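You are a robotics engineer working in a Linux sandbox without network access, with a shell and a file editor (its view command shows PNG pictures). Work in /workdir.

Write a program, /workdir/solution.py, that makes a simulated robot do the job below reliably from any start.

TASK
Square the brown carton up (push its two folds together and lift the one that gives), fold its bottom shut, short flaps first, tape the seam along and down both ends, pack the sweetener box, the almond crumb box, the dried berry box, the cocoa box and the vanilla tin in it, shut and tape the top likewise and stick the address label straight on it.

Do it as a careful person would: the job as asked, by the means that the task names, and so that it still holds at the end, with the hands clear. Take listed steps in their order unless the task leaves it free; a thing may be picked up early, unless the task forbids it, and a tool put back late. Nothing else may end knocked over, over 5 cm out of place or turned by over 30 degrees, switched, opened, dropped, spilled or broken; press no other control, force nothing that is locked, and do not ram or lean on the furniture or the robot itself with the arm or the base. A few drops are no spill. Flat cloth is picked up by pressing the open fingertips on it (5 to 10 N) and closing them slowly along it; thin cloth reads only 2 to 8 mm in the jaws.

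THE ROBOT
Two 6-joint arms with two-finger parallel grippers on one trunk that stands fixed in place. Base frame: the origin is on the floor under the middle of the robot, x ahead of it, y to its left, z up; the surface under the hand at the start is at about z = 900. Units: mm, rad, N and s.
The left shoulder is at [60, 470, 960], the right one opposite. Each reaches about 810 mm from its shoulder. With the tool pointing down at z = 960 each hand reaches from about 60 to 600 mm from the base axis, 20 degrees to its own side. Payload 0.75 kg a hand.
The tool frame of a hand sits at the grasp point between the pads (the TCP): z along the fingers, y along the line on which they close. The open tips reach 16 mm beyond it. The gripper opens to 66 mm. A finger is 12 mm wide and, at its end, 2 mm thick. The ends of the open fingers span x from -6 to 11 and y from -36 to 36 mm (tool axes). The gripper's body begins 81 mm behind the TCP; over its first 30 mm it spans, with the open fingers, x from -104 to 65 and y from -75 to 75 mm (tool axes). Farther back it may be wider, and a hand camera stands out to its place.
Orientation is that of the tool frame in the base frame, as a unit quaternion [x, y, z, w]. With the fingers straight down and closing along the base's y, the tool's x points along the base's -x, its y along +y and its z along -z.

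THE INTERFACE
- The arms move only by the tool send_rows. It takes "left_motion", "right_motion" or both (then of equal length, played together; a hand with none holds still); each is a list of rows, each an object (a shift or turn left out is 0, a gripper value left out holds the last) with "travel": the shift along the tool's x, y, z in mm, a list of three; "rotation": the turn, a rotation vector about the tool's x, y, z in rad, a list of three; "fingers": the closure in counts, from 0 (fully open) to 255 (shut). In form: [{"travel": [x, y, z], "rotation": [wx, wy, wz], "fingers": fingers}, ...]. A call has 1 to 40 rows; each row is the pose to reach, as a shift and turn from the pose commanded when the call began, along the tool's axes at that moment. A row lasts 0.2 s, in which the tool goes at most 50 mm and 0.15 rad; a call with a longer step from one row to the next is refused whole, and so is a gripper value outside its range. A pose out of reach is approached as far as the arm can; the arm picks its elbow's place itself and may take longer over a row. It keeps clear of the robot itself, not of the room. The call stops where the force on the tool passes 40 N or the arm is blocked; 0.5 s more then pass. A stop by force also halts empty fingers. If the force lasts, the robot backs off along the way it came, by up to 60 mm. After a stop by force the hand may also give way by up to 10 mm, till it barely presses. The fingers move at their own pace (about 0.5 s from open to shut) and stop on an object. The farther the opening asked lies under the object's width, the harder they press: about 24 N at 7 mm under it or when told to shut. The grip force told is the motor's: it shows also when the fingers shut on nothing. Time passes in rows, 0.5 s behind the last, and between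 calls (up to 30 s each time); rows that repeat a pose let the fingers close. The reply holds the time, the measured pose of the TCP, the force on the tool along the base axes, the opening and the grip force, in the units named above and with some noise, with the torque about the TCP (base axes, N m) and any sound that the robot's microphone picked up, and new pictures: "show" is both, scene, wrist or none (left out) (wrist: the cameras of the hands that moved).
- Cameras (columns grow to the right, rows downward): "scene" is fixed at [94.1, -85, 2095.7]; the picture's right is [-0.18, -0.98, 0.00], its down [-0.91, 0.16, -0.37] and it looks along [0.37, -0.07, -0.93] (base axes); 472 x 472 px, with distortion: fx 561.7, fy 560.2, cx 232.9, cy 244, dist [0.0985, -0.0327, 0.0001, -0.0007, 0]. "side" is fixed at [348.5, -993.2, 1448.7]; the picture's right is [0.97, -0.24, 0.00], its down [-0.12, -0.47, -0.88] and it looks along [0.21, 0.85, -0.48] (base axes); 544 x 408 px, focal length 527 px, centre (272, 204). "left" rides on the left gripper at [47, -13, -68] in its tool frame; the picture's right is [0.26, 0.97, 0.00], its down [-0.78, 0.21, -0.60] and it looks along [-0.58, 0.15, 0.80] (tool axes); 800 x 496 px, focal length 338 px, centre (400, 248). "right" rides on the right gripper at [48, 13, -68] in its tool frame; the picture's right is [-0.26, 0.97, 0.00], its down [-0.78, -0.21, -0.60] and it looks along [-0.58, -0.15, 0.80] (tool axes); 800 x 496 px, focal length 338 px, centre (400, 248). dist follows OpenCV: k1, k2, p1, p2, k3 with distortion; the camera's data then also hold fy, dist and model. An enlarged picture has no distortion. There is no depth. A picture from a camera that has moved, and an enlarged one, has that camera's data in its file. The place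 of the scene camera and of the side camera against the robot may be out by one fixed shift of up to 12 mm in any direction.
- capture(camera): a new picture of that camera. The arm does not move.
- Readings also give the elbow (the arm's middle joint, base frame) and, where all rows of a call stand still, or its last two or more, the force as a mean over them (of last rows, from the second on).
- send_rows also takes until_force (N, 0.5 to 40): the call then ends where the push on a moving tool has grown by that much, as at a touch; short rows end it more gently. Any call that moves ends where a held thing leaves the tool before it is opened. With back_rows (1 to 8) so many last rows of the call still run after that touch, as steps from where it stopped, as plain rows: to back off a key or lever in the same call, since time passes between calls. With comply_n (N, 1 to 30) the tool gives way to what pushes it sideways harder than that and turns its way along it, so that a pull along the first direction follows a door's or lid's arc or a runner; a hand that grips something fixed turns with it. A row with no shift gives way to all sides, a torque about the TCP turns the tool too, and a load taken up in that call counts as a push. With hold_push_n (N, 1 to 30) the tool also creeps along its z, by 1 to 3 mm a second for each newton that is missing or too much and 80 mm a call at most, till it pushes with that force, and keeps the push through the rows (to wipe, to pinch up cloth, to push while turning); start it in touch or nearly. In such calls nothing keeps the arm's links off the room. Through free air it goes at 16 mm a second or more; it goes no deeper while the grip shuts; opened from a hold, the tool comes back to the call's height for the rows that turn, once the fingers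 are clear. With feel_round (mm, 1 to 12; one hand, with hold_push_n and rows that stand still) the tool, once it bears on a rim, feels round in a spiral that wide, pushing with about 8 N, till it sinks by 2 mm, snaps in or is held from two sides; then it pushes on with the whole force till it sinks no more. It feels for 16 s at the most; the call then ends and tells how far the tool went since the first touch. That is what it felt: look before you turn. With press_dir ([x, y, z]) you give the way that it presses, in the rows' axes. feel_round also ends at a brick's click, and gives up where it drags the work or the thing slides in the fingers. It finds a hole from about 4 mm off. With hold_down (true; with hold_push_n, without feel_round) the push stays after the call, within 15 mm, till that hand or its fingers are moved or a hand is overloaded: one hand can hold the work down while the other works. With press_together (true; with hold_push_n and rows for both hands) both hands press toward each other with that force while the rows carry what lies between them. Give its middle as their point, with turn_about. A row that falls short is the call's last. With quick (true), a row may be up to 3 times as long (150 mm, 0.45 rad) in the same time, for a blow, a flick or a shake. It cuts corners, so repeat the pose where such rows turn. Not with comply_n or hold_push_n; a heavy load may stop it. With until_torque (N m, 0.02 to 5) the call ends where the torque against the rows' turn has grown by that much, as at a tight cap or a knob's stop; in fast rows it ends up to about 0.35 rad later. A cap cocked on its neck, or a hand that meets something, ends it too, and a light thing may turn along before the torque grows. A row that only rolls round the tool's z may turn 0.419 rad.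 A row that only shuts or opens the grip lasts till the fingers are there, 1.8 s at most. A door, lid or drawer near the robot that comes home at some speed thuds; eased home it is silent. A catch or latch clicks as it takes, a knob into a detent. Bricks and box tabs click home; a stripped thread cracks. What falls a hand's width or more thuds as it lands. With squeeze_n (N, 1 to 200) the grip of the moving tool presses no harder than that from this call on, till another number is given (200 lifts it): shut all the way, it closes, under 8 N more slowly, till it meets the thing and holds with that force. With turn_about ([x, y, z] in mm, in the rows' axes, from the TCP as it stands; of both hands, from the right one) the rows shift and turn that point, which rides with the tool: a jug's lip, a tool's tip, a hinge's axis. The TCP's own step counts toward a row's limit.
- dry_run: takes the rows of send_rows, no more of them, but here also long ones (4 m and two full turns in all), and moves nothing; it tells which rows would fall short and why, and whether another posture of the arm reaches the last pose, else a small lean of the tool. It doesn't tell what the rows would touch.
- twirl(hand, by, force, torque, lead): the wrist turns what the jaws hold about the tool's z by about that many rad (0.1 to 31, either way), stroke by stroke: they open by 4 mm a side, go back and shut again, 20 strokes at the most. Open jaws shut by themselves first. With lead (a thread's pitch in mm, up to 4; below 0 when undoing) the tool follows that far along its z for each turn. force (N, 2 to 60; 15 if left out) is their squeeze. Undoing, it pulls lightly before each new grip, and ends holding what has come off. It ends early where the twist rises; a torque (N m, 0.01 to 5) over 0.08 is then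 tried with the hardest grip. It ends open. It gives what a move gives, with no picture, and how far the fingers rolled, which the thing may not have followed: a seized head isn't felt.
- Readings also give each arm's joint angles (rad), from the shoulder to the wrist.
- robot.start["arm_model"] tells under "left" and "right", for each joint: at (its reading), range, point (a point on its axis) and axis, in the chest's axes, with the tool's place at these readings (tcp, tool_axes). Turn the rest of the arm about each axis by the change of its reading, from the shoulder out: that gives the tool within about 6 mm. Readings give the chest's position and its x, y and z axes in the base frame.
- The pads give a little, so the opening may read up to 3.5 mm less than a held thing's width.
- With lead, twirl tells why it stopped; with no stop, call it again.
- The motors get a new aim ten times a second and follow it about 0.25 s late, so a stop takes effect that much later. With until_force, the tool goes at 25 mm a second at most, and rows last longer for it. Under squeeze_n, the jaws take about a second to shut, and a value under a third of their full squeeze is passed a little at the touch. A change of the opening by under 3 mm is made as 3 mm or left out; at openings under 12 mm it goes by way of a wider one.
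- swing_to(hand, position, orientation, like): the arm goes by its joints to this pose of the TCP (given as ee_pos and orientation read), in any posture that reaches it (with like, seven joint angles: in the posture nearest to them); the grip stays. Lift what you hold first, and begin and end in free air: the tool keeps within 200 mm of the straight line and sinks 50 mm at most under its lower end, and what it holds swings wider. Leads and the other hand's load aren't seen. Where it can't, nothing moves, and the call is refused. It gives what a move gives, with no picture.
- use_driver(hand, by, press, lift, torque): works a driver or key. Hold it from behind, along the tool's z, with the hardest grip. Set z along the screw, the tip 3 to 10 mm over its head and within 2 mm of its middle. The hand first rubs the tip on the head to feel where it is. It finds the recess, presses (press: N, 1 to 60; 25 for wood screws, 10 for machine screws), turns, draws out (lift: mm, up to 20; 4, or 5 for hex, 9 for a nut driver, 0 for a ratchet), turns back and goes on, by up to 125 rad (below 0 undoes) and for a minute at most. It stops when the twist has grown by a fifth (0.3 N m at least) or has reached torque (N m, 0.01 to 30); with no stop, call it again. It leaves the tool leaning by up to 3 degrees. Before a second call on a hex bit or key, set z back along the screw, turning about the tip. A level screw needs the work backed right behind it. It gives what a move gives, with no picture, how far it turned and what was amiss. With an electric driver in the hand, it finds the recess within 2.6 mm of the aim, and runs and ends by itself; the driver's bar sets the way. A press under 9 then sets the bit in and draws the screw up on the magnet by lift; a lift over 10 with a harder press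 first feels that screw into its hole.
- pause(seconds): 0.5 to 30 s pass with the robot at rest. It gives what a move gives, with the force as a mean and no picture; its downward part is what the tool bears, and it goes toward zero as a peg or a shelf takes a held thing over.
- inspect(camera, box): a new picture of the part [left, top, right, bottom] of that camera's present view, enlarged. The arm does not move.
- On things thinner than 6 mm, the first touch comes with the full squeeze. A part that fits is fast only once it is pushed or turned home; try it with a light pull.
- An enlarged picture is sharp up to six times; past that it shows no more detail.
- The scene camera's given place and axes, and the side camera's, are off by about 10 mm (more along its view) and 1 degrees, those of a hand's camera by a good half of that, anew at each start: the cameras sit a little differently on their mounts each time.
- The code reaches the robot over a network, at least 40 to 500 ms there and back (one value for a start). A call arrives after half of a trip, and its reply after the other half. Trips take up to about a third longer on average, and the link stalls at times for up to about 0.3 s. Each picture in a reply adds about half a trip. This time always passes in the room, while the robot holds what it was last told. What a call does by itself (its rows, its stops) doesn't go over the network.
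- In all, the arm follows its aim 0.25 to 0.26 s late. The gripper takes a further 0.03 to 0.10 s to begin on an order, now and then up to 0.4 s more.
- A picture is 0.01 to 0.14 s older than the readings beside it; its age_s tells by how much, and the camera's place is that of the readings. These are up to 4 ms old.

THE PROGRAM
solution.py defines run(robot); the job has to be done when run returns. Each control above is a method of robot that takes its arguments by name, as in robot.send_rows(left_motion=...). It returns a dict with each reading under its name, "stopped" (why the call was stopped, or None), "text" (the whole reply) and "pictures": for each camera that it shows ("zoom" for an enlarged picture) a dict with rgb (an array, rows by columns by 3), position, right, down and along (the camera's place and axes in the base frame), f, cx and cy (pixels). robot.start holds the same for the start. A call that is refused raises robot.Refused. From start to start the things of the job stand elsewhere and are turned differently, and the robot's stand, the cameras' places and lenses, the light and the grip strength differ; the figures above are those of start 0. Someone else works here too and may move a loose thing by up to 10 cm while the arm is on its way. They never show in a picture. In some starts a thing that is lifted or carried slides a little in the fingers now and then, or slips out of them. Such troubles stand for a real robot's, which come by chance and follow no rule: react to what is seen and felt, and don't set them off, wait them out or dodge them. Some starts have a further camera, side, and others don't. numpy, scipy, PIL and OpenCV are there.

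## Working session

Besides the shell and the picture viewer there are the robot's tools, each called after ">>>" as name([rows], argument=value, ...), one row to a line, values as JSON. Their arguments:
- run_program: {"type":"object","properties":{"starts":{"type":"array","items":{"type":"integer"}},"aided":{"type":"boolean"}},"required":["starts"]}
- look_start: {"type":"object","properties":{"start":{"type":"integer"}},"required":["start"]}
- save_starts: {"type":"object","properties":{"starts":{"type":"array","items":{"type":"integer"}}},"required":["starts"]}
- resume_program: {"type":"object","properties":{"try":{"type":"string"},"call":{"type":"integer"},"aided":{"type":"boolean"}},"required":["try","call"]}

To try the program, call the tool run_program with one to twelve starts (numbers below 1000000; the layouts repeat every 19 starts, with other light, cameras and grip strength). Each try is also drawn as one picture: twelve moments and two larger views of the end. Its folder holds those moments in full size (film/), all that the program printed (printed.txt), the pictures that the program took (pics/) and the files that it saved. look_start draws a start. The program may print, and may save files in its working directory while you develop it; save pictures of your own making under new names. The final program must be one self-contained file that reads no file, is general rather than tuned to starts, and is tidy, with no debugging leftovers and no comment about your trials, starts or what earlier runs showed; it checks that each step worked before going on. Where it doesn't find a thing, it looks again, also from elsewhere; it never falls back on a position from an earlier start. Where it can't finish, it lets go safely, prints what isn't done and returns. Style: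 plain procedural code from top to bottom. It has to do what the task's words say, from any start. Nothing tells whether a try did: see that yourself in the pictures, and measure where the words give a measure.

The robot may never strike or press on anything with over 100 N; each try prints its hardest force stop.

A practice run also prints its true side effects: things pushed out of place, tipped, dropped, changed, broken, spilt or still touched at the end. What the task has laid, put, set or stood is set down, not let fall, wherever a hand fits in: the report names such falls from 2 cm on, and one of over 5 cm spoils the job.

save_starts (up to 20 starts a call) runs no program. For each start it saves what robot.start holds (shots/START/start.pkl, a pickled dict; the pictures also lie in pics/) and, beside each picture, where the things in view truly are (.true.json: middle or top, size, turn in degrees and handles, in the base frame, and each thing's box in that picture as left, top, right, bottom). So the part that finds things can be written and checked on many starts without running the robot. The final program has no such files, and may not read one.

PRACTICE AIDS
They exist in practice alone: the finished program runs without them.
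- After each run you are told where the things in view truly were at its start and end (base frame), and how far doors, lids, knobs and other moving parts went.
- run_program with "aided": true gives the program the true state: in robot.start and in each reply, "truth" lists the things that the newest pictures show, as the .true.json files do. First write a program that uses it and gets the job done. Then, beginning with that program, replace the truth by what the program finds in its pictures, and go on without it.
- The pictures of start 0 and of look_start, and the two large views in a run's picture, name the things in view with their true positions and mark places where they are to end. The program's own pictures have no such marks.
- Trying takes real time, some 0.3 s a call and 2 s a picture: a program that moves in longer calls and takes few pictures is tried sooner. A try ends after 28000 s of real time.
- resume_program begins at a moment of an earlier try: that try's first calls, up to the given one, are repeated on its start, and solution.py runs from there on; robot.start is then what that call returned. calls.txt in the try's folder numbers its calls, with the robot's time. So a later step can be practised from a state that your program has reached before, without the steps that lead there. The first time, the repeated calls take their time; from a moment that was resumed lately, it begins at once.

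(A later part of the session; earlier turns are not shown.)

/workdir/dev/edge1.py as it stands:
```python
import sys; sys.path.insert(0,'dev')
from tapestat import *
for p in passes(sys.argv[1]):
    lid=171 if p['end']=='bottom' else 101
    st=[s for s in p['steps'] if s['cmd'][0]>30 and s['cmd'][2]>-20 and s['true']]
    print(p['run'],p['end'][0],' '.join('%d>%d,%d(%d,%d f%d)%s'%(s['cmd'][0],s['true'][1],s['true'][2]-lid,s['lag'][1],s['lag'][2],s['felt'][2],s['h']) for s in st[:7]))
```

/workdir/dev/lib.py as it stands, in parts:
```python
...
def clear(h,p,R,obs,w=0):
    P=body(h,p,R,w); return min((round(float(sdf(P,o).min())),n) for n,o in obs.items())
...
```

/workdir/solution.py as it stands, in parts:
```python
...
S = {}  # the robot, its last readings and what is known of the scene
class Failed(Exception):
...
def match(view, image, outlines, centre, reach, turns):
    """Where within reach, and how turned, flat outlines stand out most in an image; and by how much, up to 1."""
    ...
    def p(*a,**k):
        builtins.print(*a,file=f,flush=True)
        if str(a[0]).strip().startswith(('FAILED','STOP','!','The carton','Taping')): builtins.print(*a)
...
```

>>> run_program(starts=[39,40,45,38], aided=true)

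```text
start 39: the program ran to its end; ended at 553 s after 215 calls; force stops 0; side effects: none; picture: runs/091_start39/film.png
truly, at the start (base frame, mm): brown carton middle [464.0, -244.0, 902.0], turned -109.0 degrees; sweetener box middle [560.0, 20.0, 932.0], turned -90.0 degrees; brown carton inside top [424.0, -230.0, 976.0], turned -109.0 degrees; almond crumb box middle [560.0, -60.0, 932.0], turned -90.0 degrees; dried berry box middle [385.0, 75.0, 931.0], turned -90.0 degrees; cocoa box middle [385.0, 165.0, 931.0], turned -90.0 degrees; vanilla tin middle [400.0, -20.0, 934.0], turned -90.0 degrees; address label middle [521.0, 150.0, 989.0], turned -90.0 degrees; brown carton left bottom flap middle [398.0, -187.0, 908.0], turned to 0.0 degrees (shut 90.0, open 0.0); brown carton front bottom flap middle [383.0, -216.0, 902.0], turned to 0.0 degrees (shut 90.0, open 0.0); brown carton back bottom flap middle [336.0, -353.0, 911.0], turned to 0.0 degrees (shut 90.0, open 0.0); brown carton left wall middle [474.0, -213.0, 908.0], turned to 2.0 degrees (shut 90.0, open 0.0); brown carton right bottom flap middle [329.0, -385.0, 904.0], turned to -0.0 degrees (shut 90.0, open 0.0); brown carton back wall middle [416.0, -381.0, 911.0], turned to 178.0 degrees (shut 90.0, open 0.0); brown carton right wall middle [405.0, -412.0, 904.0], turned to 2.0 degrees (shut 90.0, open 0.0); brown carton left top flap middle [551.0, -240.0, 908.0], turned to 0.0 degrees (shut 90.0, open 0.0)
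truly, at the end (base frame, mm): brown carton middle [313.0, -266.0, 1021.0], turned -53.0 degrees; sweetener box middle [560.0, 20.0, 932.0], turned -90.0 degrees; brown carton inside top [372.0, -221.0, 1064.0], turned -53.0 degrees; almond crumb box middle [560.0, -60.0, 932.0], turned -90.0 degrees; dried berry box middle [385.0, 75.0, 931.0], turned -90.0 degrees; cocoa box middle [385.0, 165.0, 931.0], turned -90.0 degrees; vanilla tin middle [400.0, -20.0, 934.0], turned -90.0 degrees; address label middle [521.0, 150.0, 989.0], turned -90.0 degrees; brown carton front bottom flap middle [336.0, -249.0, 1092.0], turned to 52.0 degrees (shut 90.0, open 0.0); brown carton right bottom flap middle [416.0, -277.0, 1067.0], turned to 87.8 degrees (shut 90.0, open 0.0); brown carton right wall middle [438.0, -307.0, 1021.0], turned to 88.9 degrees (shut 90.0, open 0.0); red tape gun middle [465.0, -623.0, 929.0], turned 1.0 degrees; brown carton front top flap middle [313.0, -266.0, 936.0], turned to 1.1 degrees (shut 90.0, open 0.0); brown carton right top flap middle [437.0, -307.0, 940.0], turned to 0.8 degrees (shut 90.0, open 0.0); brown carton left bottom flap middle [330.0, -167.0, 1066.0], turned to 89.7 degrees (shut 90.0, open 0.0); brown carton back bottom flap middle [409.0, -196.0, 1092.0], turned to 52.5 degrees (shut 90.0, open 0.0)
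truly, parts that move: brown carton left bottom flap turns from 90 (shut) to 0 (open) degrees: 0 at the start, -0.2 to 148.4 on the way, 89.7 at the end; brown carton front bottom flap turns from 90 (shut) to 0 (open) degrees: 0 at the start, -2.6 to 90.3 on the way, 52 at the end; brown carton back bottom flap turns from 90 (shut) to 0 (open) degrees: 0 at the start, -28 to 90.3 on the way, 52.5 at the end; brown carton left wall turns from 90 (shut) to 0 (open) degrees: 2 at the start, 2 to 135 on the way, 88.9 at the end; brown carton right bottom flap turns from 90 (shut) to 0 (open) degrees: -0 at the start, -0 to 149.9 on the way, 87.8 at the end; brown carton back wall turns from 90 (shut) to 0 (open) degrees: 178 at the start, 45 to 178 on the way, 91.1 at the end; brown carton right wall turns from 90 (shut) to 0 (open) degrees: 2 at the start, 2 to 89.7 on the way, 88.9 at the end; brown carton left top flap turns from 90 (shut) to 0 (open) degrees: 0 at the start, -0.7 to 2 on the way, 1.4 at the end
  STOP 141 stopped in row 8 (right hand): the held thing left the tool; the commanded pose is now the measured one
  STOP 157 stopped in row 8 (right hand): the held thing left the tool; the commanded pose is now the measured one
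FAILED tape the bottom the tape gun was not seen in the hand ['<lambda>', 'tape', 'find_roller']

start 40: the program ran to its end; ended at 668 s after 281 calls; force stops 0; side effects: none; picture: runs/091_start40/film.png
truly, at the start (base frame, mm): brown carton middle [493.0, -273.0, 902.0], turned -87.0 degrees; sweetener box middle [560.0, 20.0, 932.0], turned -90.0 degrees; brown carton inside top [451.0, -274.0, 976.0], turned -87.0 degrees; almond crumb box middle [560.0, -60.0, 932.0], turned -90.0 degrees; dried berry box middle [385.0, 75.0, 931.0], turned -90.0 degrees; cocoa box middle [385.0, 165.0, 931.0], turned -90.0 degrees; vanilla tin middle [400.0, -20.0, 934.0], turned -90.0 degrees; address label middle [521.0, 150.0, 989.0], turned -90.0 degrees; brown carton left bottom flap middle [410.0, -244.0, 908.0], turned to 0.0 degrees (shut 90.0, open 0.0); brown carton front bottom flap middle [408.0, -276.0, 902.0], turned to 0.0 degrees (shut 90.0, open 0.0); brown carton left wall middle [491.0, -240.0, 908.0], turned to 2.0 degrees (shut 90.0, open 0.0); beater middle [656.0, 659.0, 1045.0], turned 1.0 degrees; back left ring key middle [644.0, 459.0, 903.0], slid to -0.0 (shut 0.0, open 2.0); front left ring key middle [644.0, 485.0, 903.0], slid to -0.0 (shut 0.0, open 2.0); front right ring key middle [644.0, 433.0, 903.0], slid to -0.0 (shut 0.0, open 2.0); back right ring key middle [644.0, 407.0, 903.0], slid to -0.0 (shut 0.0, open 2.0)
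truly, at the end (base frame, mm): brown carton middle [326.0, -271.0, 1021.0], turned -49.0 degrees; sweetener box middle [561.0, 22.0, 932.0], turned -90.0 degrees; brown carton inside top [382.0, -222.0, 1064.0], turned -49.0 degrees; almond crumb box middle [562.0, -58.0, 932.0], turned -90.0 degrees; dried berry box middle [386.0, 76.0, 931.0], turned -90.0 degrees; cocoa box middle [385.0, 166.0, 931.0], turned -90.0 degrees; vanilla tin middle [402.0, -19.0, 934.0], turned -90.0 degrees; address label middle [522.0, 152.0, 989.0], turned -90.0 degrees; brown carton front bottom flap middle [354.0, -247.0, 1070.0], turned to 90.2 degrees (shut 90.0, open 0.0); brown carton right bottom flap middle [431.0, -277.0, 1065.0], turned to 90.4 degrees (shut 90.0, open 0.0); red tape gun middle [464.0, -638.0, 929.0], turned 3.0 degrees; brown carton right wall middle [454.0, -306.0, 1021.0], turned to 87.4 degrees (shut 90.0, open 0.0); brown carton front top flap middle [326.0, -270.0, 936.0], turned to 0.8 degrees (shut 90.0, open 0.0); brown carton left bottom flap middle [337.0, -173.0, 1065.0], turned to 91.3 degrees (shut 90.0, open 0.0); brown carton right top flap middle [453.0, -305.0, 940.0], turned to 0.6 degrees (shut 90.0, open 0.0); brown carton back bottom flap middle [414.0, -203.0, 1069.0], turned to 90.3 degrees (shut 90.0, open 0.0)
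truly, parts that move: brown carton left bottom flap turns from 90 (shut) to 0 (open) degrees: 0 at the start, -0.8 to 151.1 on the way, 91.3 at the end; brown carton front bottom flap turns from 90 (shut) to 0 (open) degrees: 0 at the start, -2.9 to 90.4 on the way, 90.2 at the end; brown carton left wall turns from 90 (shut) to 0 (open) degrees: 2 at the start, 2 to 135 on the way, 87.4 at the end; back left ring key slides from 0 (shut) to 2 (open) mm: -0 at the start, -0 to -0 on the way, -0 at the end; front left ring key slides from 0 (shut) to 2 (open) mm: -0 at the start, -0 to -0 on the way, -0 at the end; front right ring key slides from 0 (shut) to 2 (open) mm: -0 at the start, -0 to -0 on the way, -0 at the end; back right ring key slides from 0 (shut) to 2 (open) mm: -0 at the start, -0 to -0 on the way, -0 at the end; brown carton right bottom flap turns from 90 (shut) to 0 (open) degrees: -0 at the start, -0.1 to 149.9 on the way, 90.4 at the end
  STOP 155 stopped in row 8 (right hand): the held thing left the tool; the commanded pose is now the measured one
  STOP 170 stopped in row 8 (right hand): the held thing left the tool; the commanded pose is now the measured one

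start 45: the program ran to its end; ended at 954 s after 406 calls; force stops 0; side effects: none; picture: runs/091_start45/film.png
truly, at the start (base frame, mm): brown carton middle [412.0, -304.0, 902.0], turned -60.0 degrees; sweetener box middle [560.0, 20.0, 932.0], turned -90.0 degrees; brown carton inside top [375.0, -325.0, 976.0], turned -60.0 degrees; almond crumb box middle [560.0, -60.0, 932.0], turned -90.0 degrees; dried berry box middle [385.0, 75.0, 931.0], turned -90.0 degrees; cocoa box middle [385.0, 165.0, 931.0], turned -90.0 degrees; vanilla tin middle [400.0, -20.0, 934.0], turned -90.0 degrees; address label middle [521.0, 150.0, 989.0], turned -90.0 degrees; brown carton left bottom flap middle [325.0, -316.0, 908.0], turned to 0.0 degrees (shut 90.0, open 0.0); brown carton left wall middle [395.0, -276.0, 908.0], turned to 2.0 degrees (shut 90.0, open 0.0); brown carton front bottom flap middle [338.0, -346.0, 902.0], turned to 0.0 degrees (shut 90.0, open 0.0); brown carton left top flap middle [466.0, -236.0, 908.0], turned to 0.0 degrees (shut 90.0, open 0.0); brown carton front top flap middle [485.0, -262.0, 902.0], turned to 0.0 degrees (shut 90.0, open 0.0); brown carton back bottom flap middle [409.0, -472.0, 911.0], turned to 0.0 degrees (shut 90.0, open 0.0); brown carton back wall middle [483.0, -430.0, 911.0], turned to 178.0 degrees (shut 90.0, open 0.0); beater middle [656.0, 659.0, 1045.0], turned 1.0 degrees
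truly, at the end (base frame, mm): brown carton middle [338.0, -278.0, 1021.0], turned -50.0 degrees; sweetener box middle [560.0, 20.0, 932.0], turned -90.0 degrees; brown carton inside top [395.0, -231.0, 1064.0], turned -50.0 degrees; almond crumb box middle [560.0, -60.0, 932.0], turned -90.0 degrees; dried berry box middle [385.0, 75.0, 931.0], turned -90.0 degrees; cocoa box middle [385.0, 165.0, 931.0], turned -90.0 degrees; vanilla tin middle [403.0, -15.0, 934.0], turned -90.0 degrees; address label middle [521.0, 150.0, 989.0], turned -90.0 degrees; brown carton front bottom flap middle [366.0, -255.0, 1070.0], turned to 90.2 degrees (shut 90.0, open 0.0); brown carton right bottom flap middle [440.0, -284.0, 1066.0], turned to 89.9 degrees (shut 90.0, open 0.0); brown carton front top flap middle [338.0, -278.0, 936.0], turned to 1.0 degrees (shut 90.0, open 0.0); brown carton right wall middle [463.0, -312.0, 1021.0], turned to 89.9 degrees (shut 90.0, open 0.0); red tape gun middle [478.0, -618.0, 929.0], turned 6.0 degrees; brown carton left bottom flap middle [350.0, -177.0, 1066.0], turned to 89.9 degrees (shut 90.0, open 0.0); brown carton back bottom flap middle [423.0, -207.0, 1069.0], turned to 90.2 degrees (shut 90.0, open 0.0); brown carton right top flap middle [463.0, -312.0, 940.0], turned to 0.5 degrees (shut 90.0, open 0.0)
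truly, parts that move: brown carton left bottom flap turns from 90 (shut) to 0 (open) degrees: 0 at the start, -0.5 to 142.5 on the way, 89.9 at the end; brown carton left wall turns from 90 (shut) to 0 (open) degrees: 2 at the start, 2 to 135 on the way, 89.9 at the end; brown carton front bottom flap turns from 90 (shut) to 0 (open) degrees: 0 at the start, -1.2 to 90.6 on the way, 90.2 at the end; brown carton left top flap turns from 90 (shut) to 0 (open) degrees: 0 at the start, -0.3 to 0.8 on the way, 0.7 at the end; brown carton front top flap turns from 90 (shut) to 0 (open) degrees: 0 at the start, -0.8 to 3 on the way, 1 at the end; brown carton back bottom flap turns from 90 (shut) to 0 (open) degrees: 0 at the start, -28.3 to 90.6 on the way, 90.2 at the end; brown carton back wall turns from 90 (shut) to 0 (open) degrees: 178 at the start, 45 to 178 on the way, 90.1 at the end; brown carton right bottom flap turns from 90 (shut) to 0 (open) degrees: -0 at the start, -0.4 to 149.2 on the way, 89.9 at the end
  STOP 189 stopped in row 8 (right hand): the held thing left the tool; the commanded pose is now the measured one
! TAPE INCOMPLETE bottom [-95, -85, -75, -65, -55, -45, -35, -25, -15, -5, 5, 15, 25, 35, 45, 55, 65, 75, 85, 95] {1: True, -1: True}

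start 38: the program ran to its end; ended at 771 s after 329 calls; force stops 0; side effects: none; picture: runs/091_start38/film.png
truly, at the start (base frame, mm): brown carton middle [514.0, -238.0, 902.0], turned -83.0 degrees; sweetener box middle [610.0, 70.0, 932.0], turned -90.0 degrees; brown carton inside top [473.0, -243.0, 976.0], turned -83.0 degrees; almond crumb box middle [610.0, -10.0, 932.0], turned -90.0 degrees; dried berry box middle [435.0, 125.0, 931.0], turned -90.0 degrees; cocoa box middle [435.0, 215.0, 931.0], turned -90.0 degrees; vanilla tin middle [450.0, 30.0, 934.0], turned -90.0 degrees; address label middle [571.0, 200.0, 989.0], turned -90.0 degrees; brown carton left bottom flap middle [430.0, -216.0, 908.0], turned to 0.0 degrees (shut 90.0, open 0.0); brown carton front bottom flap middle [430.0, -248.0, 902.0], turned to 0.0 degrees (shut 90.0, open 0.0); brown carton left wall middle [511.0, -206.0, 908.0], turned to 2.0 degrees (shut 90.0, open 0.0); brown carton back bottom flap middle [447.0, -392.0, 911.0], turned to 0.0 degrees (shut 90.0, open 0.0); brown carton left top flap middle [591.0, -197.0, 908.0], turned to 0.0 degrees (shut 90.0, open 0.0); pastry board middle [520.0, 115.0, 907.0], turned -90.0 degrees; brown carton front top flap middle [599.0, -228.0, 902.0], turned to 0.0 degrees (shut 90.0, open 0.0); brown carton right bottom flap middle [455.0, -424.0, 904.0], turned to -0.0 degrees (shut 90.0, open 0.0)
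truly, at the end (base frame, mm): brown carton middle [377.0, -249.0, 1021.0], turned -49.0 degrees; sweetener box middle [611.0, 71.0, 932.0], turned -90.0 degrees; brown carton inside top [433.0, -200.0, 1064.0], turned -49.0 degrees; almond crumb box middle [611.0, -9.0, 932.0], turned -90.0 degrees; dried berry box middle [436.0, 126.0, 931.0], turned -90.0 degrees; cocoa box middle [435.0, 216.0, 931.0], turned -90.0 degrees; vanilla tin middle [451.0, 31.0, 934.0], turned -90.0 degrees; address label middle [571.0, 201.0, 989.0], turned -90.0 degrees; brown carton front bottom flap middle [405.0, -224.0, 1069.0], turned to 90.2 degrees (shut 90.0, open 0.0); red tape gun middle [517.0, -572.0, 929.0], turned -3.0 degrees; brown carton front top flap middle [377.0, -248.0, 936.0], turned to 0.9 degrees (shut 90.0, open 0.0); brown carton right bottom flap middle [482.0, -255.0, 1066.0], turned to 90.2 degrees (shut 90.0, open 0.0); brown carton right wall middle [505.0, -284.0, 1021.0], turned to 87.4 degrees (shut 90.0, open 0.0)
truly, parts that move: brown carton left bottom flap turns from 90 (shut) to 0 (open) degrees: 0 at the start, -1.1 to 150.7 on the way, 90.7 at the end; brown carton front bottom flap turns from 90 (shut) to 0 (open) degrees: 0 at the start, -3.3 to 90.4 on the way, 90.2 at the end; brown carton left wall turns from 90 (shut) to 0 (open) degrees: 2 at the start, 2 to 135 on the way, 87.4 at the end; brown carton back bottom flap turns from 90 (shut) to 0 (open) degrees: 0 at the start, -33.8 to 90.4 on the way, 90.3 at the end; brown carton left top flap turns from 90 (shut) to 0 (open) degrees: 0 at the start, -0.3 to 0 on the way, -0.2 at the end; brown carton front top flap turns from 90 (shut) to 0 (open) degrees: 0 at the start, -0.8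 to 3.1 on the way, 0.9 at the end; brown carton right bottom flap turns from 90 (shut) to 0 (open) degrees: -0 at the start, -0 to 151.2 on the way, 90.2 at the end; top baking drawer slides from 0 (shut) to 380 (open) mm: 0 at the start, 0 to 0 on the way, 0 at the end
  STOP 160 stopped in row 8 (right hand): the held thing left the tool; the commanded pose is now the measured one
  STOP 176 stopped in row 8 (right hand): the held thing left the tool; the commanded pose is now the measured one
  STOP 203 stopped in row 8 (right hand): the held thing left the tool; the commanded pose is now the measured one
```

```bash
cd /workdir; for s in 39 40 45 38; do echo == $s; grep -E 'CKPT|  end |bare|heard|SEE.*held|BADFLAP|broken|shut |gable' runs/091_start$s/log.txt | cut -c1-150; done
```

```text
== 39
CKPT find_the_things 64 t 128.4 cpu 8 02:00:42
CKPT open 94 t 204.1 cpu 9 02:03:41
CKPT square_the_carton_up 106 t 247.7 cpu 9 02:05:30
CKPT short 163 t 399.7 cpu 22 02:11:15
    broken r in carton [-35.   60.8 221.9] lag [4.9 1.9 2.4] F [-11   0  -3]
    shut r in carton [ -7.2  61.  169.1] lag [2.  2.2 0.7] F [ 5  2 16]
    171 gable C[ 306 -266 1021] y-51 t90 Bb=2 Bw=93 Fb=52 Lb=90 Lt=2 Lw=87 Rb=85
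    broken l in carton [ 58.8  81.2 222.3] lag [ 1.6 -0.4 -2.2] F [11 13 -4]
    shut l in carton [ 31.3  83.6 177.9] lag [ 3.5  0.6 16.1] F [ -4 -10  22]
    182 gable C[ 313 -266 1021] y-53 t90 Bb=52 Bw=91 Fb=52 Lb=90 Lw=89 Rb=88
CKPT fold_the_bottom_shut 185 t 481.1 cpu 35 02:14:46
== 40
CKPT find_the_things 61 t 114.1 cpu 8 02:00:17
CKPT open 102 t 206.7 cpu 9 02:03:57
CKPT square_the_carton_up 116 t 250.9 cpu 9 02:05:50
CKPT short 176 t 400.8 cpu 22 02:11:27
    broken r in carton [-35.4  62.  220.6] lag [3.2 0.7 1.1] F [-11  -1  -1]
    shut r in carton [ -8.3  59.2 168.7] lag [ 1.6 -2.3  0.3] F [ 4  0 16]
    184 gable C[ 314 -274 1021] y-50 t90 Bb=2 Bw=89 Fb=52 Lb=92 Lw=91 Rb=90
    broken l in carton [ 56.8  74.3 224. ] lag [-0.7  1.  -0.5] F [10 14 -5]
    shut l in carton [ 35.2  78.6 180.4] lag [ 5.9 -0.4 18.7] F [-2 -9 21]
    195 gable C[ 318 -268 1021] y-51 t90 Bb=52 Bw=93 Fb=52 Ft=2 Lb=91 Lw=87 Rb=90
CKPT fold_the_bottom_shut 198 t 480.9 cpu 35 02:14:53
   SEE 214 held gun 0.91 [ 577 -452] 113 err [ 3. -3. -6.] rot [ 0. -0.  1.] [-2.5 10.4  3.6  2.1 -1.8]
CKPT gunbottom 214 t 517.1 cpu 39 02:16:23
CKPT hoverbottom 222 t 536.4 cpu 39 02:17:19
CKPT edge 248 t 583.1 cpu 39 02:19:38
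CKPT cut 260 t 602.2 cpu 40 02:20:43
   heard 14 {-1: 3, 1: 3} True
   bare []
   end 1 [29 28 28 28 29 20 -1 -1 -1 -1 -1 -1]
   end -1 [38 31 31 31 31 32 32 32 33 34 33  6]
CKPT tape_the_bottom 281 t 667.6 cpu 42 02:23:40
== 45
CKPT find_the_things 65 t 129.6 cpu 8 02:00:39
CKPT open 139 t 278.2 cpu 10 02:06:15
CKPT square_the_carton_up 152 t 322.3 cpu 10 02:08:03
CKPT short 210 t 474.2 cpu 23 02:14:04
    broken r in carton [-46.1  59.5 220.8] lag [3.8 0.2 1.3] F [-13   0  -4]
    shut r in carton [-14.3  57.9 168. ] lag [ 0.7 -0.3 -0.4] F [ 5  2 16]
    218 gable C[ 325 -279 1021] y-47 t90 Bb=2 Bw=90 Fb=52 Lb=87 Lw=90 Rb=87
    broken l in carton [ 47.1  79.7 228.7] lag [-5.8  1.6  4.2] F [ 8 16 -6]
    shut l in carton [ 29.6  82.6 178.3] lag [ 3.3  1.8 16.6] F [-1 -8 16]
    229 gable C[ 331 -273 1021] y-52 t90 Bb=52 Bw=90 Fb=51 Ft=2 Lb=87 Lw=90 Rb=87
CKPT fold_the_bottom_shut 232 t 555.9 cpu 36 02:17:20
   SEE 250 held gun 0.37 [ 592 -498] 104 err [ 6.  1. 12.] rot [ 5. -1. -0.] [-0.9 11.3 -0.4 -0.6 -5.5]
CKPT gunbottom 250 t 596.8 cpu 42 02:18:56
CKPT hoverbottom 258 t 617.7 cpu 42 02:19:46
CKPT edge 290 t 675.1 cpu 43 02:23:01
CKPT cut 300 t 692.3 cpu 43 02:23:39
   heard 15 {-1: 3, 1: 3} True
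   bare [-95, -85, -75, -65, -55, -45, -35, -25, -15, -5, 5, 15, 25, 35, 45, 55, 65, 75, 85, 95]
   SEE 315 carton 0.97 [ 393 -227] 39 err [ 3 -1] -0.1 flaps [77 80 89 89] shear 1 true [90. 90. 90. 90.] BADFLAP
   end 1 [25 33 30 30 30 30 31 32 31 32 17  0]
   end -1 [28 29 30 31 32 33 34 35 36 35  7  0]
   SEE 321 carton 0.97 [ 393 -227] 39 err [ 3 -1] -0.1 flaps [77 89 89 90] shear 1 true [90. 90. 90. 90.] BADFLAP
   SEE 340 held gun 0.37 [ 596 -499] 104 err [ 5. -0.  6.] rot [ 3. -0.  0.] [-1.5 10.7  1.5  0.2 -6. ]
CKPT gunbottom 340 t 799.5 cpu 54 02:27:11
CKPT hoverbottom 346 t 817.9 cpu 54 02:28:02
CKPT edge 374 t 867.8 cpu 54 02:30:18
CKPT cut 384 t 885.1 cpu 54 02:31:05
   heard 15 {1: 6, -1: 6} True
   bare [-95, -85, -75, -65, -55, -45, -35, -25, -15, -5, 5, 15, 25, 35, 45, 55, 65, 75, 85, 95]
   SEE 401 carton 0.97 [ 398 -230] 40 err [ 3 -2] 0.3 flaps [74 89 88 85] shear 1 true [90. 90. 90. 90.] BADFLAP
   end 1 [25 34 31 30 31 31 31 32 32 33 15  0]
   end -1 [28 29 29 30 32 33 34 35 36 33  5  0]
CKPT tape_the_bottom 406 t 953.8 cpu 59 02:33:35
== 38
CKPT find_the_things 64 t 118.7 cpu 8 02:00:14
CKPT open 108 t 207.2 cpu 9 02:03:50
CKPT square_the_carton_up 124 t 250.7 cpu 9 02:05:39
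CKPT short 220 t 502.8 cpu 28 02:15:13
    broken r in carton [-41.2  62.7 222.9] lag [5.3 2.5 3.4] F [-13  -1  -3]
    shut r in carton [-13.7  62.  169.4] lag [0.7 1.4 1. ] F [ 7  1 14]
    228 gable C[ 345 -227 1021] y-51 t90 Bb=2 Bw=90 Fb=52 Lb=91 Lw=90 Rb=90
    broken l in carton [ 54.7  75.3 223.2] lag [ 2.1  0.5 -1.3] F [10 13 -4]
    shut l in carton [ 25.9  79.6 178.7] lag [ 3.1 -0.9 17. ] F [ -2 -10  22]
    239 gable C[ 352 -220 1021] y-51 t90 Bb=52 Bw=93 Fb=52 Ft=2 Lb=91 Lw=87 Rb=90
CKPT fold_the_bottom_shut 242 t 576.2 cpu 41 02:18:09
   SEE 263 held gun 0.87 [ 612 -440] 114 err [-0. -2. -1.] rot [ 0. -2.  1.] [-2.4  3.6  3.2  0.8 -3.1]
CKPT gunbottom 263 t 633.2 cpu 48 02:20:15
CKPT hoverbottom 271 t 651.1 cpu 49 02:21:08
CKPT edge 297 t 692.4 cpu 49 02:23:26
CKPT cut 308 t 709.0 cpu 49 02:24:01
   heard 17 {-1: 3, 1: 4} True
   bare []
   end 1 [35 30 30 31 31 31 31 31 32 16 -1 -1]
   end -1 [33 30 31 31 31 32 32 33 34 35 36 10]
CKPT tape_the_bottom 329 t 770.5 cpu 51 02:25:50
```

```bash
cd /workdir; python3 dev/tapestat.py 091 R;  python3 dev/tapestat.py 091 T; python3 dev/edge1.py 091; python3 dev/tapestat.py 091 L; ls runs/091_start39/v_02* runs/091_start45/v_0[34]*
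```

```text
38 b n[-2  4] -45/-2/0 -35/1/0r -35/2/0 -25/3/-1 -17/4/-1r -3/4/-3 1/7/-4 11/5/-4 18/2/-3r
40 b n[-2 10] -45/1/-1 -29/0/1r -27/3/0 -10/1/0r -1/-4/1 3/-2/0r 14/1/-1 22/-2/-1 29/-4/0
45 b n[-1 11] -53/-5/4 -49/-4/4r -46/-5/4 -35/-1/2 -21/-3/2r -18/-1/0 -13/-3/1 -9/-4/1r 1/-2/-1 13/-2/-2 19/-1/-1
45 b n[-2 11] -48/-13/2 -56/-10/2 -56/-13/2 -40/-8/0 -34/-8/0r -24/-4/-1r -18/-8/0 -13/-8/-1 -4/-5/-2 2/-3/-4 11/-4/-4r 19/-6/-3
38 b  -74/6/-2r -45/4/-2rr -12/5/-1rr 19/4/-2r 42/2/-2r 64/5/-2r 87/6/-2r 89/5/-2 101/5/-2r 118/4/-1
40 b  -77/4/-1r -48/-1/0r -14/-1/0r 16/0/-1r 46/-1/-1r 71/-2/-1 51/0/-1r 68/1/-1r 96/1/-1r 98/-1/-1 116/-2/-1
45 b  -88/2/2 -62/-1/2r -27/-1/2 -49/2/2Sr -21/2/2r 13/-1/1r 34/-3/1r 59/-2/1r 84/-1/1r 86/2/1 95/0/1r 103/0/1 117/-2/1
45 b  -83/-2/1r -55/0/1r -25/-1/0r 7/-1/0r 29/-3/-1r 54/-2/-1r 76/0/-1r 82/0/-1 87/0/-1 99/0/-1r 115/-1/0
38 b 37>42,12(-4,-5 f-1)r 61>64,12(-6,-5 f-1)r 84>87,12(-7,-5 f-1)r 87>89,12(-7,-5 f-1) 98>101,12(-6,-5 f-1)r 107>118,5(2,-12 f-1)
40 b 37>46,13(0,-3 f-2)r 61>71,13(-2,-4 f-2) 37>51,12(3,-4 f-2)r 61>68,12(-4,-4 f-3)r 84>96,12(-2,-3 f-3)r 87>98,13(-2,-3 f-3) 98>116,7(5,-8 f-3)
45 b 37>34,12(-2,-2 f0)r 61>59,13(-1,-1 f-2)r 84>84,12(-1,-1 f-3)r 87>86,12(-2,0 f-3) 98>95,12(-2,0 f-3)r 107>103,12(-2,0 f-3) 116>117,6(2,-6 f-3)
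45 b 37>29,12(-5,2 f6)r 61>54,12(-5,2 f4)r 84>76,12(-6,2 f4)r 87>82,12(-3,3 f3) 98>87,12(-7,3 f3) 107>99,12(-6,3 f3)r 116>115,5(3,-3 f3)
38 b  -35/3/1r -31/6/0 -29/5/0 -25/3/-1 -17/3/0r -21/4/0 -30/4/0r -44/5/0r -49/4/-2 -51/1/-3 -50/2/-2S
40 b  -40/1/-1r -36/-4/-2 -32/-5/-2 -26/-4/-2 -21/-2/-2 -15/-2/-2r -22/-2/-2 -35/-3/-2r -49/2/-1 -53/-2/-3 -55/-4/-3 -56/-4/-4S
45 b  -23/2/0r -23/1/0 -20/1/1 -17/0/1r -17/-1/1 -26/3/0r -37/0/-1 -44/0/-1r
45 b  -24/-2/0r -25/-4/-1 -23/-3/0 -19/-1/0r -18/-1/0 -26/0/0r -40/0/-1 -46/-1/-2r -50/-1/0 -50/-1/0S
runs/091_start39/v_0203_find_roller.pkl
runs/091_start39/v_0205_find_roller.pkl
runs/091_start39/v_0214_dev_failed.pkl
runs/091_start39/v_0215_dev_failed.pkl
runs/091_start45/v_0314_see_carton.pkl
runs/091_start45/v_0315_see_carton.pkl
runs/091_start45/v_0317_see_taped_ends.pkl
runs/091_start45/v_0318_see_taped_ends.pkl
runs/091_start45/v_0320_dev_show.pkl
runs/091_start45/v_0321_see_carton.pkl
runs/091_start45/v_0322_see_gun.pkl
runs/091_start45/v_0328_take_gun.pkl
runs/091_start45/v_0338_find_roller.pkl
runs/091_start45/v_0340_find_roller.pkl
runs/091_start45/v_0400_see_carton.pkl
runs/091_start45/v_0401_see_carton.pkl
runs/091_start45/v_0403_see_taped_ends.pkl
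runs/091_start45/v_0404_see_taped_ends.pkl
runs/091_start45/v_0406_dev_show.pkl
```

```bash
cd /workdir; python3 dev/vshow.py pics/m.png 4 450 runs/091_start39/v_0203* runs/091_start39/v_0205* runs/091_start45/v_0340* runs/091_start45/v_0314* runs/091_start45/v_0317* runs/091_start45/v_0318* runs/091_start45/v_0320* $(ls runs/091_start40/*see_taped* | head -1); cat dev/vshow.py | head -20; ls dev
```

```text
import pickle,cv2,sys,numpy as np
from PIL import Image
out,cols,w=sys.argv[1],int(sys.argv[2]),int(sys.argv[3]); ims=[]
for f in sys.argv[4:]:
    im=cv2.imdecode(pickle.load(open(f,'rb'))['pic']['rgb'],1) if f.endswith('pkl') else np.array(Image.open(f).convert('RGB'))
    s=w/max(im.shape[:2]); im=cv2.resize(im,None,fx=s,fy=s,interpolation=cv2.INTER_AREA); c=np.zeros((w,w,3),np.uint8); c[:im.shape[0],:im.shape[1]]=im[:w,:w]
    cv2.putText(c,'/'.join(f.split('/')[-2:])[4:-4],(3,12),0,.4,(255,255,0)); ims.append(c)
while len(ims)%cols: ims.append(0*ims[0])
Image.fromarray(np.vstack([np.hstack(ims[i:i+cols]) for i in range(0,len(ims),cols)])).save(out)
arm_cal.pkl
build.py
c1.py
c10.py
c11.py
c16.py
c2.py
c3.py
c4.py
c5.py
c6.py
c7.py
c8.py
c9.py
cam_cal.pkl
cam_true.pkl
cams.py
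cstat.py
devlib.py
devlib2.py
dry.py
e1.py
e10.py
e11.py
e12.py
e13.py
e14.py
e15.py
e16.py
e17.py
e18.py
e19.py
e2.py
e20.py
e21.py
e22.py
e23.py
e3.py
e4.py
e5.py
e6.py
e7.py
e8.py
e9.py
ed.py
edge1.py
f1.py
f2.py
fit_k.py
fit_sag.py
g0.py
g1.py
gunerr.py
h1.py
h2.py
h3.py
hm.py
k1.py
k2.py
l1.py
lg.sh
lib.py
lib0.py
mk.py
mk.sh
opt_pack.py
opt_tape.py
orth2.py
ortho.py
play1.py
r1.py
sim.py
tapestat.py
tp.py
tp2.py
tp3.py
tp4.py
tp5.py
truth.py
u.py
vshow.py
vt.py
vt1.py
vt2.py
vt3.py
vt4.py
vt5.py
vt6.py
x1.py
```

View /workdir/pics/m.png

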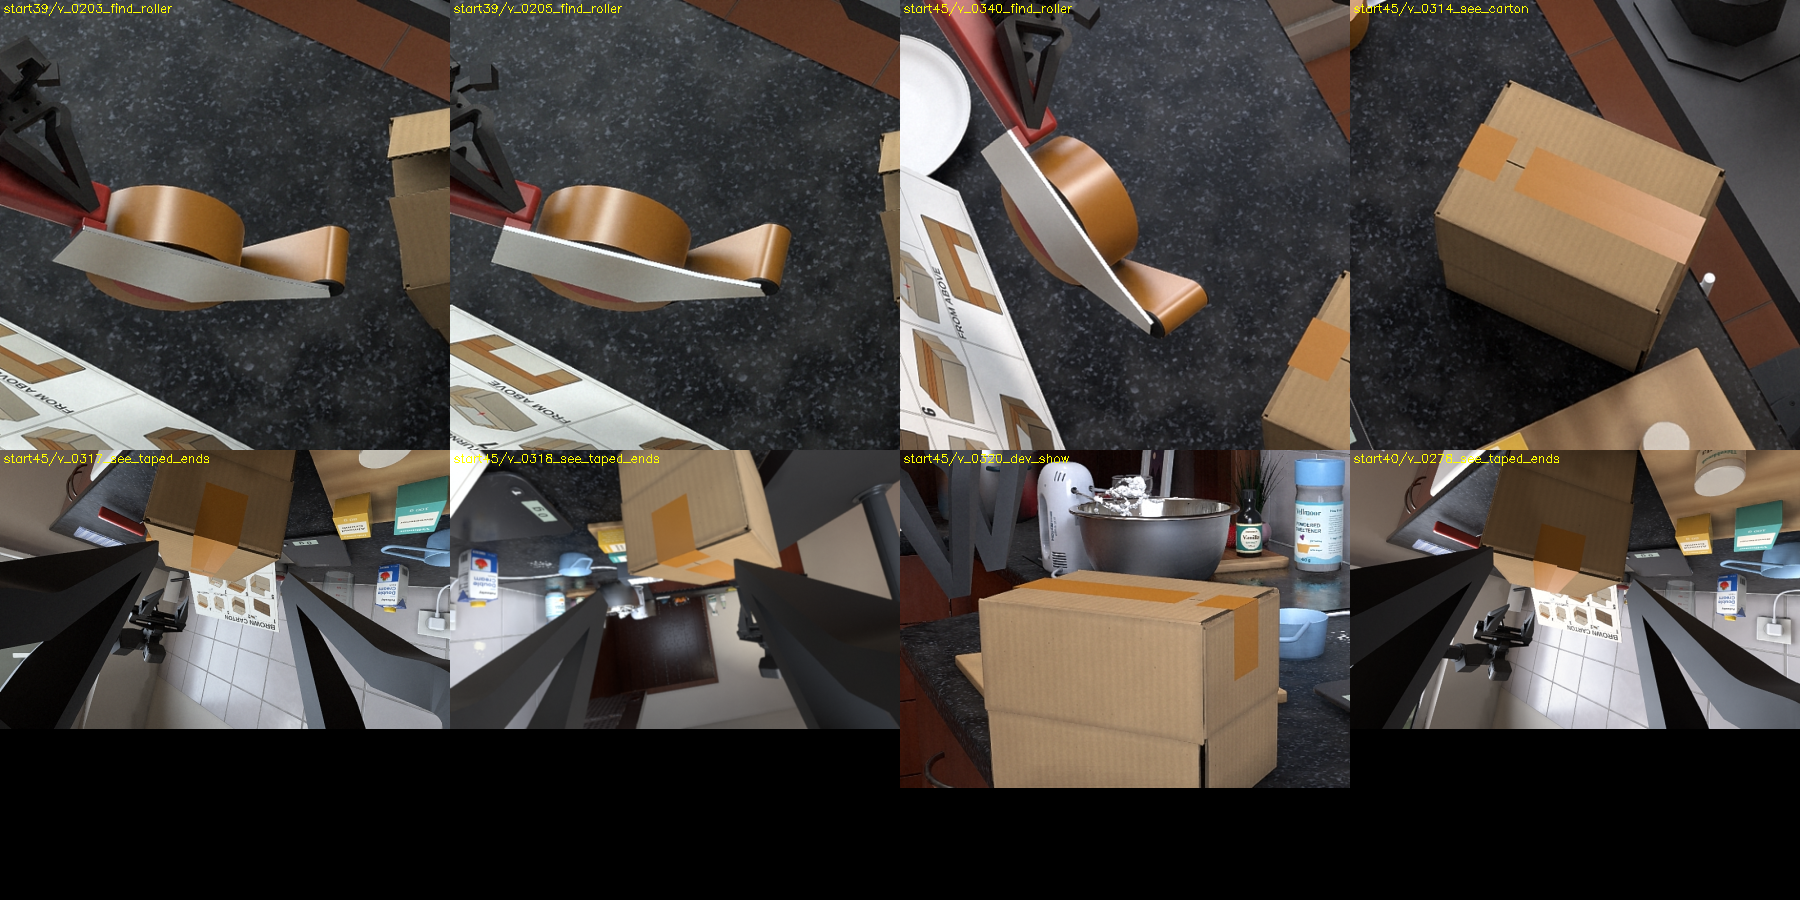

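```bash
cd /workdir; cat > dev/seam1.py <<'EOF'
import pickle,glob,re,cv2,numpy as np
G={}; exec(open('solution.py').read(),G); S=G['S']; np.set_printoptions(precision=2,suppress=True,linewidth=220)
def load(f):
    d=pickle.load(open(f,'rb')); S.clear(); S.update(d['state']); S['read']=d['read']; p=dict(d['pic']); p['rgb']=cv2.imdecode(p['rgb'],1); return G['as_view'](p,d['cam'])
if __name__=='__main__':
  for d in sorted(glob.glob('runs/09[01]_*')):
    last=None
    for l in open(d+'/log.txt'):
        m=re.match(r' +SEE (\d+) carton \S+ \[ *(-?\d+) +(-?\d+)\] (-?\d+)',l)
        if m: last=[int(x) for x in m.groups()]
        if l.startswith('   bare'):
            v=load(f'{d}/v_{last[0]:04d}_see_carton.pkl'); fr=G['flat_frame'](*last[1:]); lid=G['LID'][S['end']]
            def rgb(a,b): return np.array(cv2.mean(v['rgb'],G['paint'](v,[G['corners'](G['standing'](fr,(8,8,1),a,b,lid))]))[:3])
            c=np.array([(rgb(-9,b)+rgb(9,b))/2 for b in G['SEAM']]); s=np.array([(rgb(-45,b)+rgb(45,b))/2 for b in G['SEAM']])
            print(d[5:],S['end'][0],l.strip()[:40],'card',s.mean(0)); print('   R ',(100*(c[:,0]/s[:,0]-1)).astype(int)); print('   RG',(100*(c[:,0]/c[:,1]-s[:,0]/s[:,1])).astype(int))
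EOF
python3 dev/seam1.py
```

```text
090_start38 b bare [] card [0.66 0.55 0.41]
   R  [4 3 2 1 1 2 2 2 3 4 4 4 4 5 4 4 3 4 5 5]
   RG [31 30 30 30 30 30 30 30 30 30 30 30 30 30 30 30 30 30 30 31]
090_start38 b bare [] card [0.66 0.55 0.4 ]
   R  [4 3 2 2 2 2 2 2 3 4 4 4 5 5 4 4 3 4 5 5]
   RG [31 30 30 30 30 30 30 30 30 30 30 30 30 30 30 30 30 31 31 30]
090_start38 t bare [] card [0.67 0.56 0.41]
   R  [2 3 3 3 3 3 2 2 2 3 4 4 4 4 4 3 3 3 4 5]
   RG [30 29 29 30 30 30 30 30 30 30 30 30 30 30 30 30 30 30 30 30]
090_start41 b bare [-95] card [0.7  0.59 0.43]
   R  [0 2 1 2 2 2 2 2 3 4 4 4 5 5 4 3 3 3 4 5]
   RG [ 1 26 28 29 29 28 29 28 29 28 28 28 28 28 28 28 28 28 28 28]
090_start41 b bare [] card [0.7  0.59 0.43]
   R  [4 3 2 2 2 2 2 2 3 3 4 5 5 5 4 3 2 3 4 5]
   RG [29 28 28 28 28 29 29 28 28 29 28 28 28 28 28 28 28 28 28 28]
090_start41 t bare [] card [0.68 0.57 0.41]
   R  [2 3 2 2 3 2 2 2 3 2 3 4 3 3 4 3 3 4 4 4]
   RG [30 29 29 29 29 29 30 29 30 29 30 29 29 29 30 30 29 29 29 30]
090_start42 b bare [] card [0.58 0.48 0.35]
   R  [4 4 3 3 3 3 4 4 5 4 4 5 5 4 4 4 3 5 5 6]
   RG [29 29 28 28 28 28 28 28 28 28 28 28 27 27 27 27 27 27 27 27]
090_start42 t bare [] card [0.59 0.49 0.35]
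   R  [2 2 3 2 3 3 3 3 4 4 4 5 4 4 4 4 3 5 6 6]
   RG [28 28 28 28 28 28 28 28 28 28 27 27 27 28 27 27 28 27 26 27]
090_start43 b bare [] card [0.75 0.62 0.46]
   R  [3 3 3 3 2 2 2 3 3 3 4 4 4 4 3 3 2 2 3 5]
   RG [28 27 28 27 27 27 27 27 28 28 27 27 27 28 27 27 28 28 28 28]
090_start44 b bare [] card [0.67 0.55 0.4 ]
   R  [2 2 3 3 2 2 2 2 3 4 3 3 4 4 3 3 2 4 4 5]
   RG [31 31 31 30 30 30 30 30 30 31 30 30 30 30 30 30 30 30 30 30]
090_start44 b bare [] card [0.67 0.55 0.4 ]
   R  [3 3 2 2 2 2 2 3 3 4 3 3 4 4 3 3 3 3 4 5]
   RG [31 31 31 31 31 31 31 31 31 30 30 30 30 31 31 30 30 30 31 31]
090_start44 t bare [] card [0.67 0.55 0.4 ]
   R  [1 2 2 2 3 2 3 2 2 1 2 3 3 3 3 3 2 4 5 4]
   RG [31 30 30 30 30 30 30 30 30 30 30 30 30 30 30 30 30 30 30 30]
090_start46 b bare [] card [0.66 0.55 0.39]
   R  [2 2 2 3 2 2 3 3 3 4 4 3 3 3 3 2 3 4 5 5]
   RG [30 30 30 30 30 30 30 30 30 30 30 31 31 30 30 30 30 30 30 30]
090_start46 b bare [] card [0.66 0.55 0.39]
   R  [2 2 2 2 2 2 3 3 4 4 4 3 4 4 2 2 2 4 4 6]
   RG [31 30 30 30 30 30 30 30 30 30 30 30 30 31 30 30 30 30 31 30]
090_start48 b bare [-95, -85, -75, 85, 95] card [0.67 0.56 0.4 ]
   R  [-1 -1  0  3  2  2  3  4  5  5  5  5  6  6  5  5  5  6  7  8]
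   RG [ 0  0  3 26 26 26 26 26 26 26 26 26 25 25 25 25 25 24 24 24]
090_start50 b bare [] card [0.71 0.59 0.42]
   R  [2 2 3 2 1 1 1 2 3 4 3 4 4 4 3 3 3 4 5 5]
   RG [30 30 29 30 30 30 30 30 30 30 29 29 30 30 30 29 30 30 30 30]
090_start51 b bare [] card [0.8  0.67 0.48]
   R  [4 3 2 2 1 2 2 2 3 3 3 3 4 4 4 3 3 4 4 5]
   RG [28 28 28 28 28 28 28 28 27 28 28 28 27 27 27 27 27 27 27 28]
090_start51 b bare [] card [0.79 0.66 0.48]
   R  [3 3 2 2 2 2 2 2 3 4 4 4 4 4 3 3 3 4 5 5]
   RG [28 27 28 28 28 28 27 27 28 27 27 28 27 27 27 28 28 27 28 28]
091_start38 b bare [] card [0.67 0.56 0.41]
   R  [3 3 2 2 2 2 2 3 4 4 4 4 4 4 3 3 3 4 4 5]
   RG [30 29 29 29 30 30 30 30 30 30 30 29 30 30 30 30 30 30 30 31]
091_start40 b bare [] card [0.63 0.53 0.38]
   R  [4 3 2 2 2 2 2 3 4 4 3 3 4 4 3 4 2 4 4 6]
   RG [30 30 30 30 30 30 30 30 30 30 31 30 30 30 30 30 30 31 30 31]
091_start45 b bare [-95, -85, -75, -65, -55, -45, -35, card [0.69 0.58 0.42]
   R  [ 5  5  5  0  2  6  7  8 10 12 13 14 17 18 17 18 20 23 24 26]
   RG [23 23 18  0  6 20 19 18 17 15 14 13 11 10  9  7  7  5  5  3]
091_start45 b bare [-95, -85, -75, -65, -55, -45, -35, card [0.69 0.58 0.42]
   R  [ 4  5  5  5  5  5  7  8 10 12 12 13 16 17 17 17 19 22 24 26]
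   RG [23 22 22 22 21 20 20 19 17 16 15 14 12 11 10  9  7  6  5  4]
```

```bash
cd /workdir; python3 - <<'EOF'
import glob,re,collections,numpy as np
D=collections.defaultdict(list)
for f in glob.glob('runs/08[5-9]*/log.txt')+glob.glob('runs/09*/log.txt'):
    for l in open(f):
        m=re.match(r' +SEE (\d+) ([a-z ]+) ([\d.]+) ',l)
        if m: D[m[2]].append((float(m[3]),f[5:16],m[1],'BAD' in l))
for k,v in D.items():
    v.sort(); print(k,len(v),'bad',sum(x[3] and int(x[2])>30 for x in v),[x[:3] for x in v[:4]])
EOF
grep -h -E 'held label|bottom up' runs/0[7-9]*/log.txt | cut -c1-170 | tail -16; grep -E 'BAD' runs/09*/log.txt | awk '$3>50' | cut -c6-170 | head -30; ls runs/*/v_*fetch_label* runs/*/v_*stick_label* 2>/dev/null
```

```text
flat carton 137 bad 1 [(0.79, '090_start38', '93'), (0.79, '090_start48', '80'), (0.8, '091_start38', '95'), (0.82, '090_start41', '119')]
board 281 bad 0 [(0.63, '089_start44', '2'), (0.63, '090_start44', '2'), (0.65, '089_start46', '2'), (0.65, '089_start46', '44')]
label 284 bad 0 [(0.73, '089_start39', '2'), (0.73, '090_start39', '2'), (0.73, '091_start39', '2'), (0.78, '089_start39', '42')]
tape gun 111 bad 0 [(0.67, '091_start39', '187'), (0.69, '090_start39', '43'), (0.69, '090_start39', '62'), (0.69, '091_start39', '43')]
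sweetener box 107 bad 0 [(0.75, '090_start44', '456'), (0.77, '089_start44', '66'), (0.77, '090_start50', '352'), (0.78, '089_start44', '48')]
almond crumb box 126 bad 0 [(0.72, '090_start38', '543'), (0.72, '090_start38', '573'), (0.75, '090_start41', '545'), (0.75, '090_start42', '441')]
dried berry box 144 bad 2 [(0.64, '090_start50', '352'), (0.64, '090_start50', '402'), (0.64, '090_start50', '432'), (0.64, '090_start50', '459')]
cocoa box 165 bad 2 [(0.63, '090_start44', '609'), (0.64, '090_start44', '647'), (0.65, '089_start44', '66'), (0.65, '090_start44', '620')]
vanilla tin 181 bad 1 [(0.6, '090_start38', '792'), (0.69, '089_start50', '7'), (0.69, '090_start50', '7'), (0.7, '089_start44', '4')]
carton 453 bad 4 [(0.74, '090_start40', '114'), (0.87, '090_start41', '329'), (0.87, '090_start41', '331'), (0.87, '090_start46', '193')]
held gun 23 bad 0 [(0.37, '091_start45', '250'), (0.37, '091_start45', '340'), (0.53, '090_start48', '207'), (0.55, '090_start48', '285')]
   bottom up 0.00
   bottom up 0.05
   bottom up 0.17
   held label 0.79 [11.3 -1.7 -1.1 35.8  0.1] (array([11.8, -0.8,  0.7]), np.float64(-1.0750309647487342))
   bottom up 0.05
   bottom up 0.05
   bottom up 0.03
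   bottom up 0.01
   bottom up 0.05
090_start38/log.txt:   SEE 93 flat carton 0.79 [ 515 -246] 14 err [ 5 -7] 1.6 BAD
090_start38/log.txt:   SEE 668 dried berry box 0.81 [ 386 -101] -67 err [ 2 -1] -6.6 BAD
090_start38/log.txt:   SEE 792 vanilla tin 0.6 [ 512 -303] 0 err [-163 -113] -0.0 BAD
090_start41/log.txt:   SEE 621 dried berry box 0.78 [ 381 -100] 24 err [-7 -9] 84.4 BAD
090_start41/log.txt:   SEE 692 cocoa box 0.8 [378 -97] 25 err [-10  -9] 85.6 BAD
090_start41/log.txt:   SEE 703 cocoa box 0.79 [379 -98] 26 err [-9 -9] 87.0 BAD
090_start51/log.txt:   SEE 169 carton 0.94 [ 386 -234] 36 err [8 1] -0.2 BAD flaps [-3 61 -8 93] shear -2 true [-7. 59. -1. 91.]
091_start45/log.txt:   SEE 315 carton 0.97 [ 393 -227] 39 err [ 3 -1] -0.1 flaps [77 80 89 89] shear 1 true [90. 90. 90. 90.] BADFLAP
091_start45/log.txt:   SEE 321 carton 0.97 [ 393 -227] 39 err [ 3 -1] -0.1 flaps [77 89 89 90] shear 1 true [90. 90. 90. 90.] BADFLAP
091_start45/log.txt:   SEE 401 carton 0.97 [ 398 -230] 40 err [ 3 -2] 0.3 flaps [74 89 88 85] shear 1 true [90. 90. 90. 90.] BADFLAP
runs/090_start42/v_0836_fetch_label.pkl
runs/090_start42/v_0858_stick_label.pkl
```

```bash
cd /workdir; python3 dev/vshow.py pics/m.png 4 450 runs/090_start41/v_0621* runs/090_start41/v_0692* runs/090_start42/v_0836* runs/090_start42/v_0858*; grep -E 'dried|cocoa' runs/090_start41/log.txt | awk '/SEE 62[01]/{c=1} c' | cut -c1-120 | head -40
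```

```text
   SEE 621 dried berry box 0.78 [ 381 -100] 24 err [-7 -9] 84.4 BAD
   SEE 621 cocoa box 0.77 [437 217] 2 err [2 2] 1.6
632 pick dried berry box r [388. -99. 933.] lag [ 7.8  0.9 12.3] rot 1.9 F [ 0 -5 29] w 0.0
     dried berry box [392.0, -82.0, 916.0] -150.0 1
   SEE 637 dried berry box 0.89 [425 -85] -53 err [-1  2] -0.2
   SEE 637 cocoa box 0.76 [436 217] 1 err [1 2] 0.9
647 pick dried berry box r [425. -84. 921.] lag [0.1 1.2 0.2] rot 0.6 F [11 16  0] w 40.0
     dried berry box [425.0, -86.0, 917.0] 37.0 179
    lifted dried berry box [427.0, -87.0, 1076.0] 42.0 168
     dried berry box [452.0, -362.0, 973.0] 36.0 167
     dried berry box [454.0, -360.0, 928.0] 36.0 167
    packed dried berry box [453.0, -358.0, 924.0] 36.0 180
CKPT pack_the_dried_berry_box 662 t 1406.9 cpu 112 01:04:08
   SEE 664 cocoa box 0.76 [436 217] 1 err [1 2] 1.3
   relay cocoa box left (0, 63, 0, 0) [ 390.1 -100.   900. ] -60
675 pick cocoa box l [436. 215. 934.] lag [-0.2 -2.4 -1.2] rot 0.6 F [ 6 -6  0] w 40.2
     cocoa box [436.0, 213.0, 932.0] -90.0 0
    lifted cocoa box [437.0, 216.0, 1083.0] -89.0 1
    relayed cocoa box [391.0, -102.0, 917.0] -151.0 0
   SEE 692 cocoa box 0.8 [378 -97] 25 err [-10  -9] 85.6 BAD
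698 pick cocoa box r [379. -97. 960.] lag [ 0.2  0.1 -0.7] rot 0.1 F [-1 -1  1] w 66.0
     cocoa box [391.0, -102.0, 917.0] -151.0 0
   SEE 703 cocoa box 0.79 [379 -98] 26 err [-9 -9] 87.0 BAD
714 pick cocoa box r [ 389. -100.  934.] lag [10.5 -1.7 12.9] rot 2.0 F [ 0 -8 28] w 0.0
     cocoa box [390.0, -83.0, 917.0] -150.0 0
   SEE 719 cocoa box 0.87 [399 -90] -59 err [0 2] -1.2
730 pick cocoa box r [399. -90. 920.] lag [ 0.2 -0.2 -1.5] rot 0.2 F [ 6 10  3] w 40.2
     cocoa box [398.0, -91.0, 917.0] -148.0 0
    lifted cocoa box [399.0, -91.0, 1072.0] -144.0 10
     cocoa box [375.0, -257.0, 975.0] 38.0 14
     cocoa box [376.0, -255.0, 929.0] 38.0 14
    packed cocoa box [375.0, -255.0, 924.0] 38.0 0
CKPT pack_the_cocoa_box 746 t 1542.4 cpu 124 01:09:37
```

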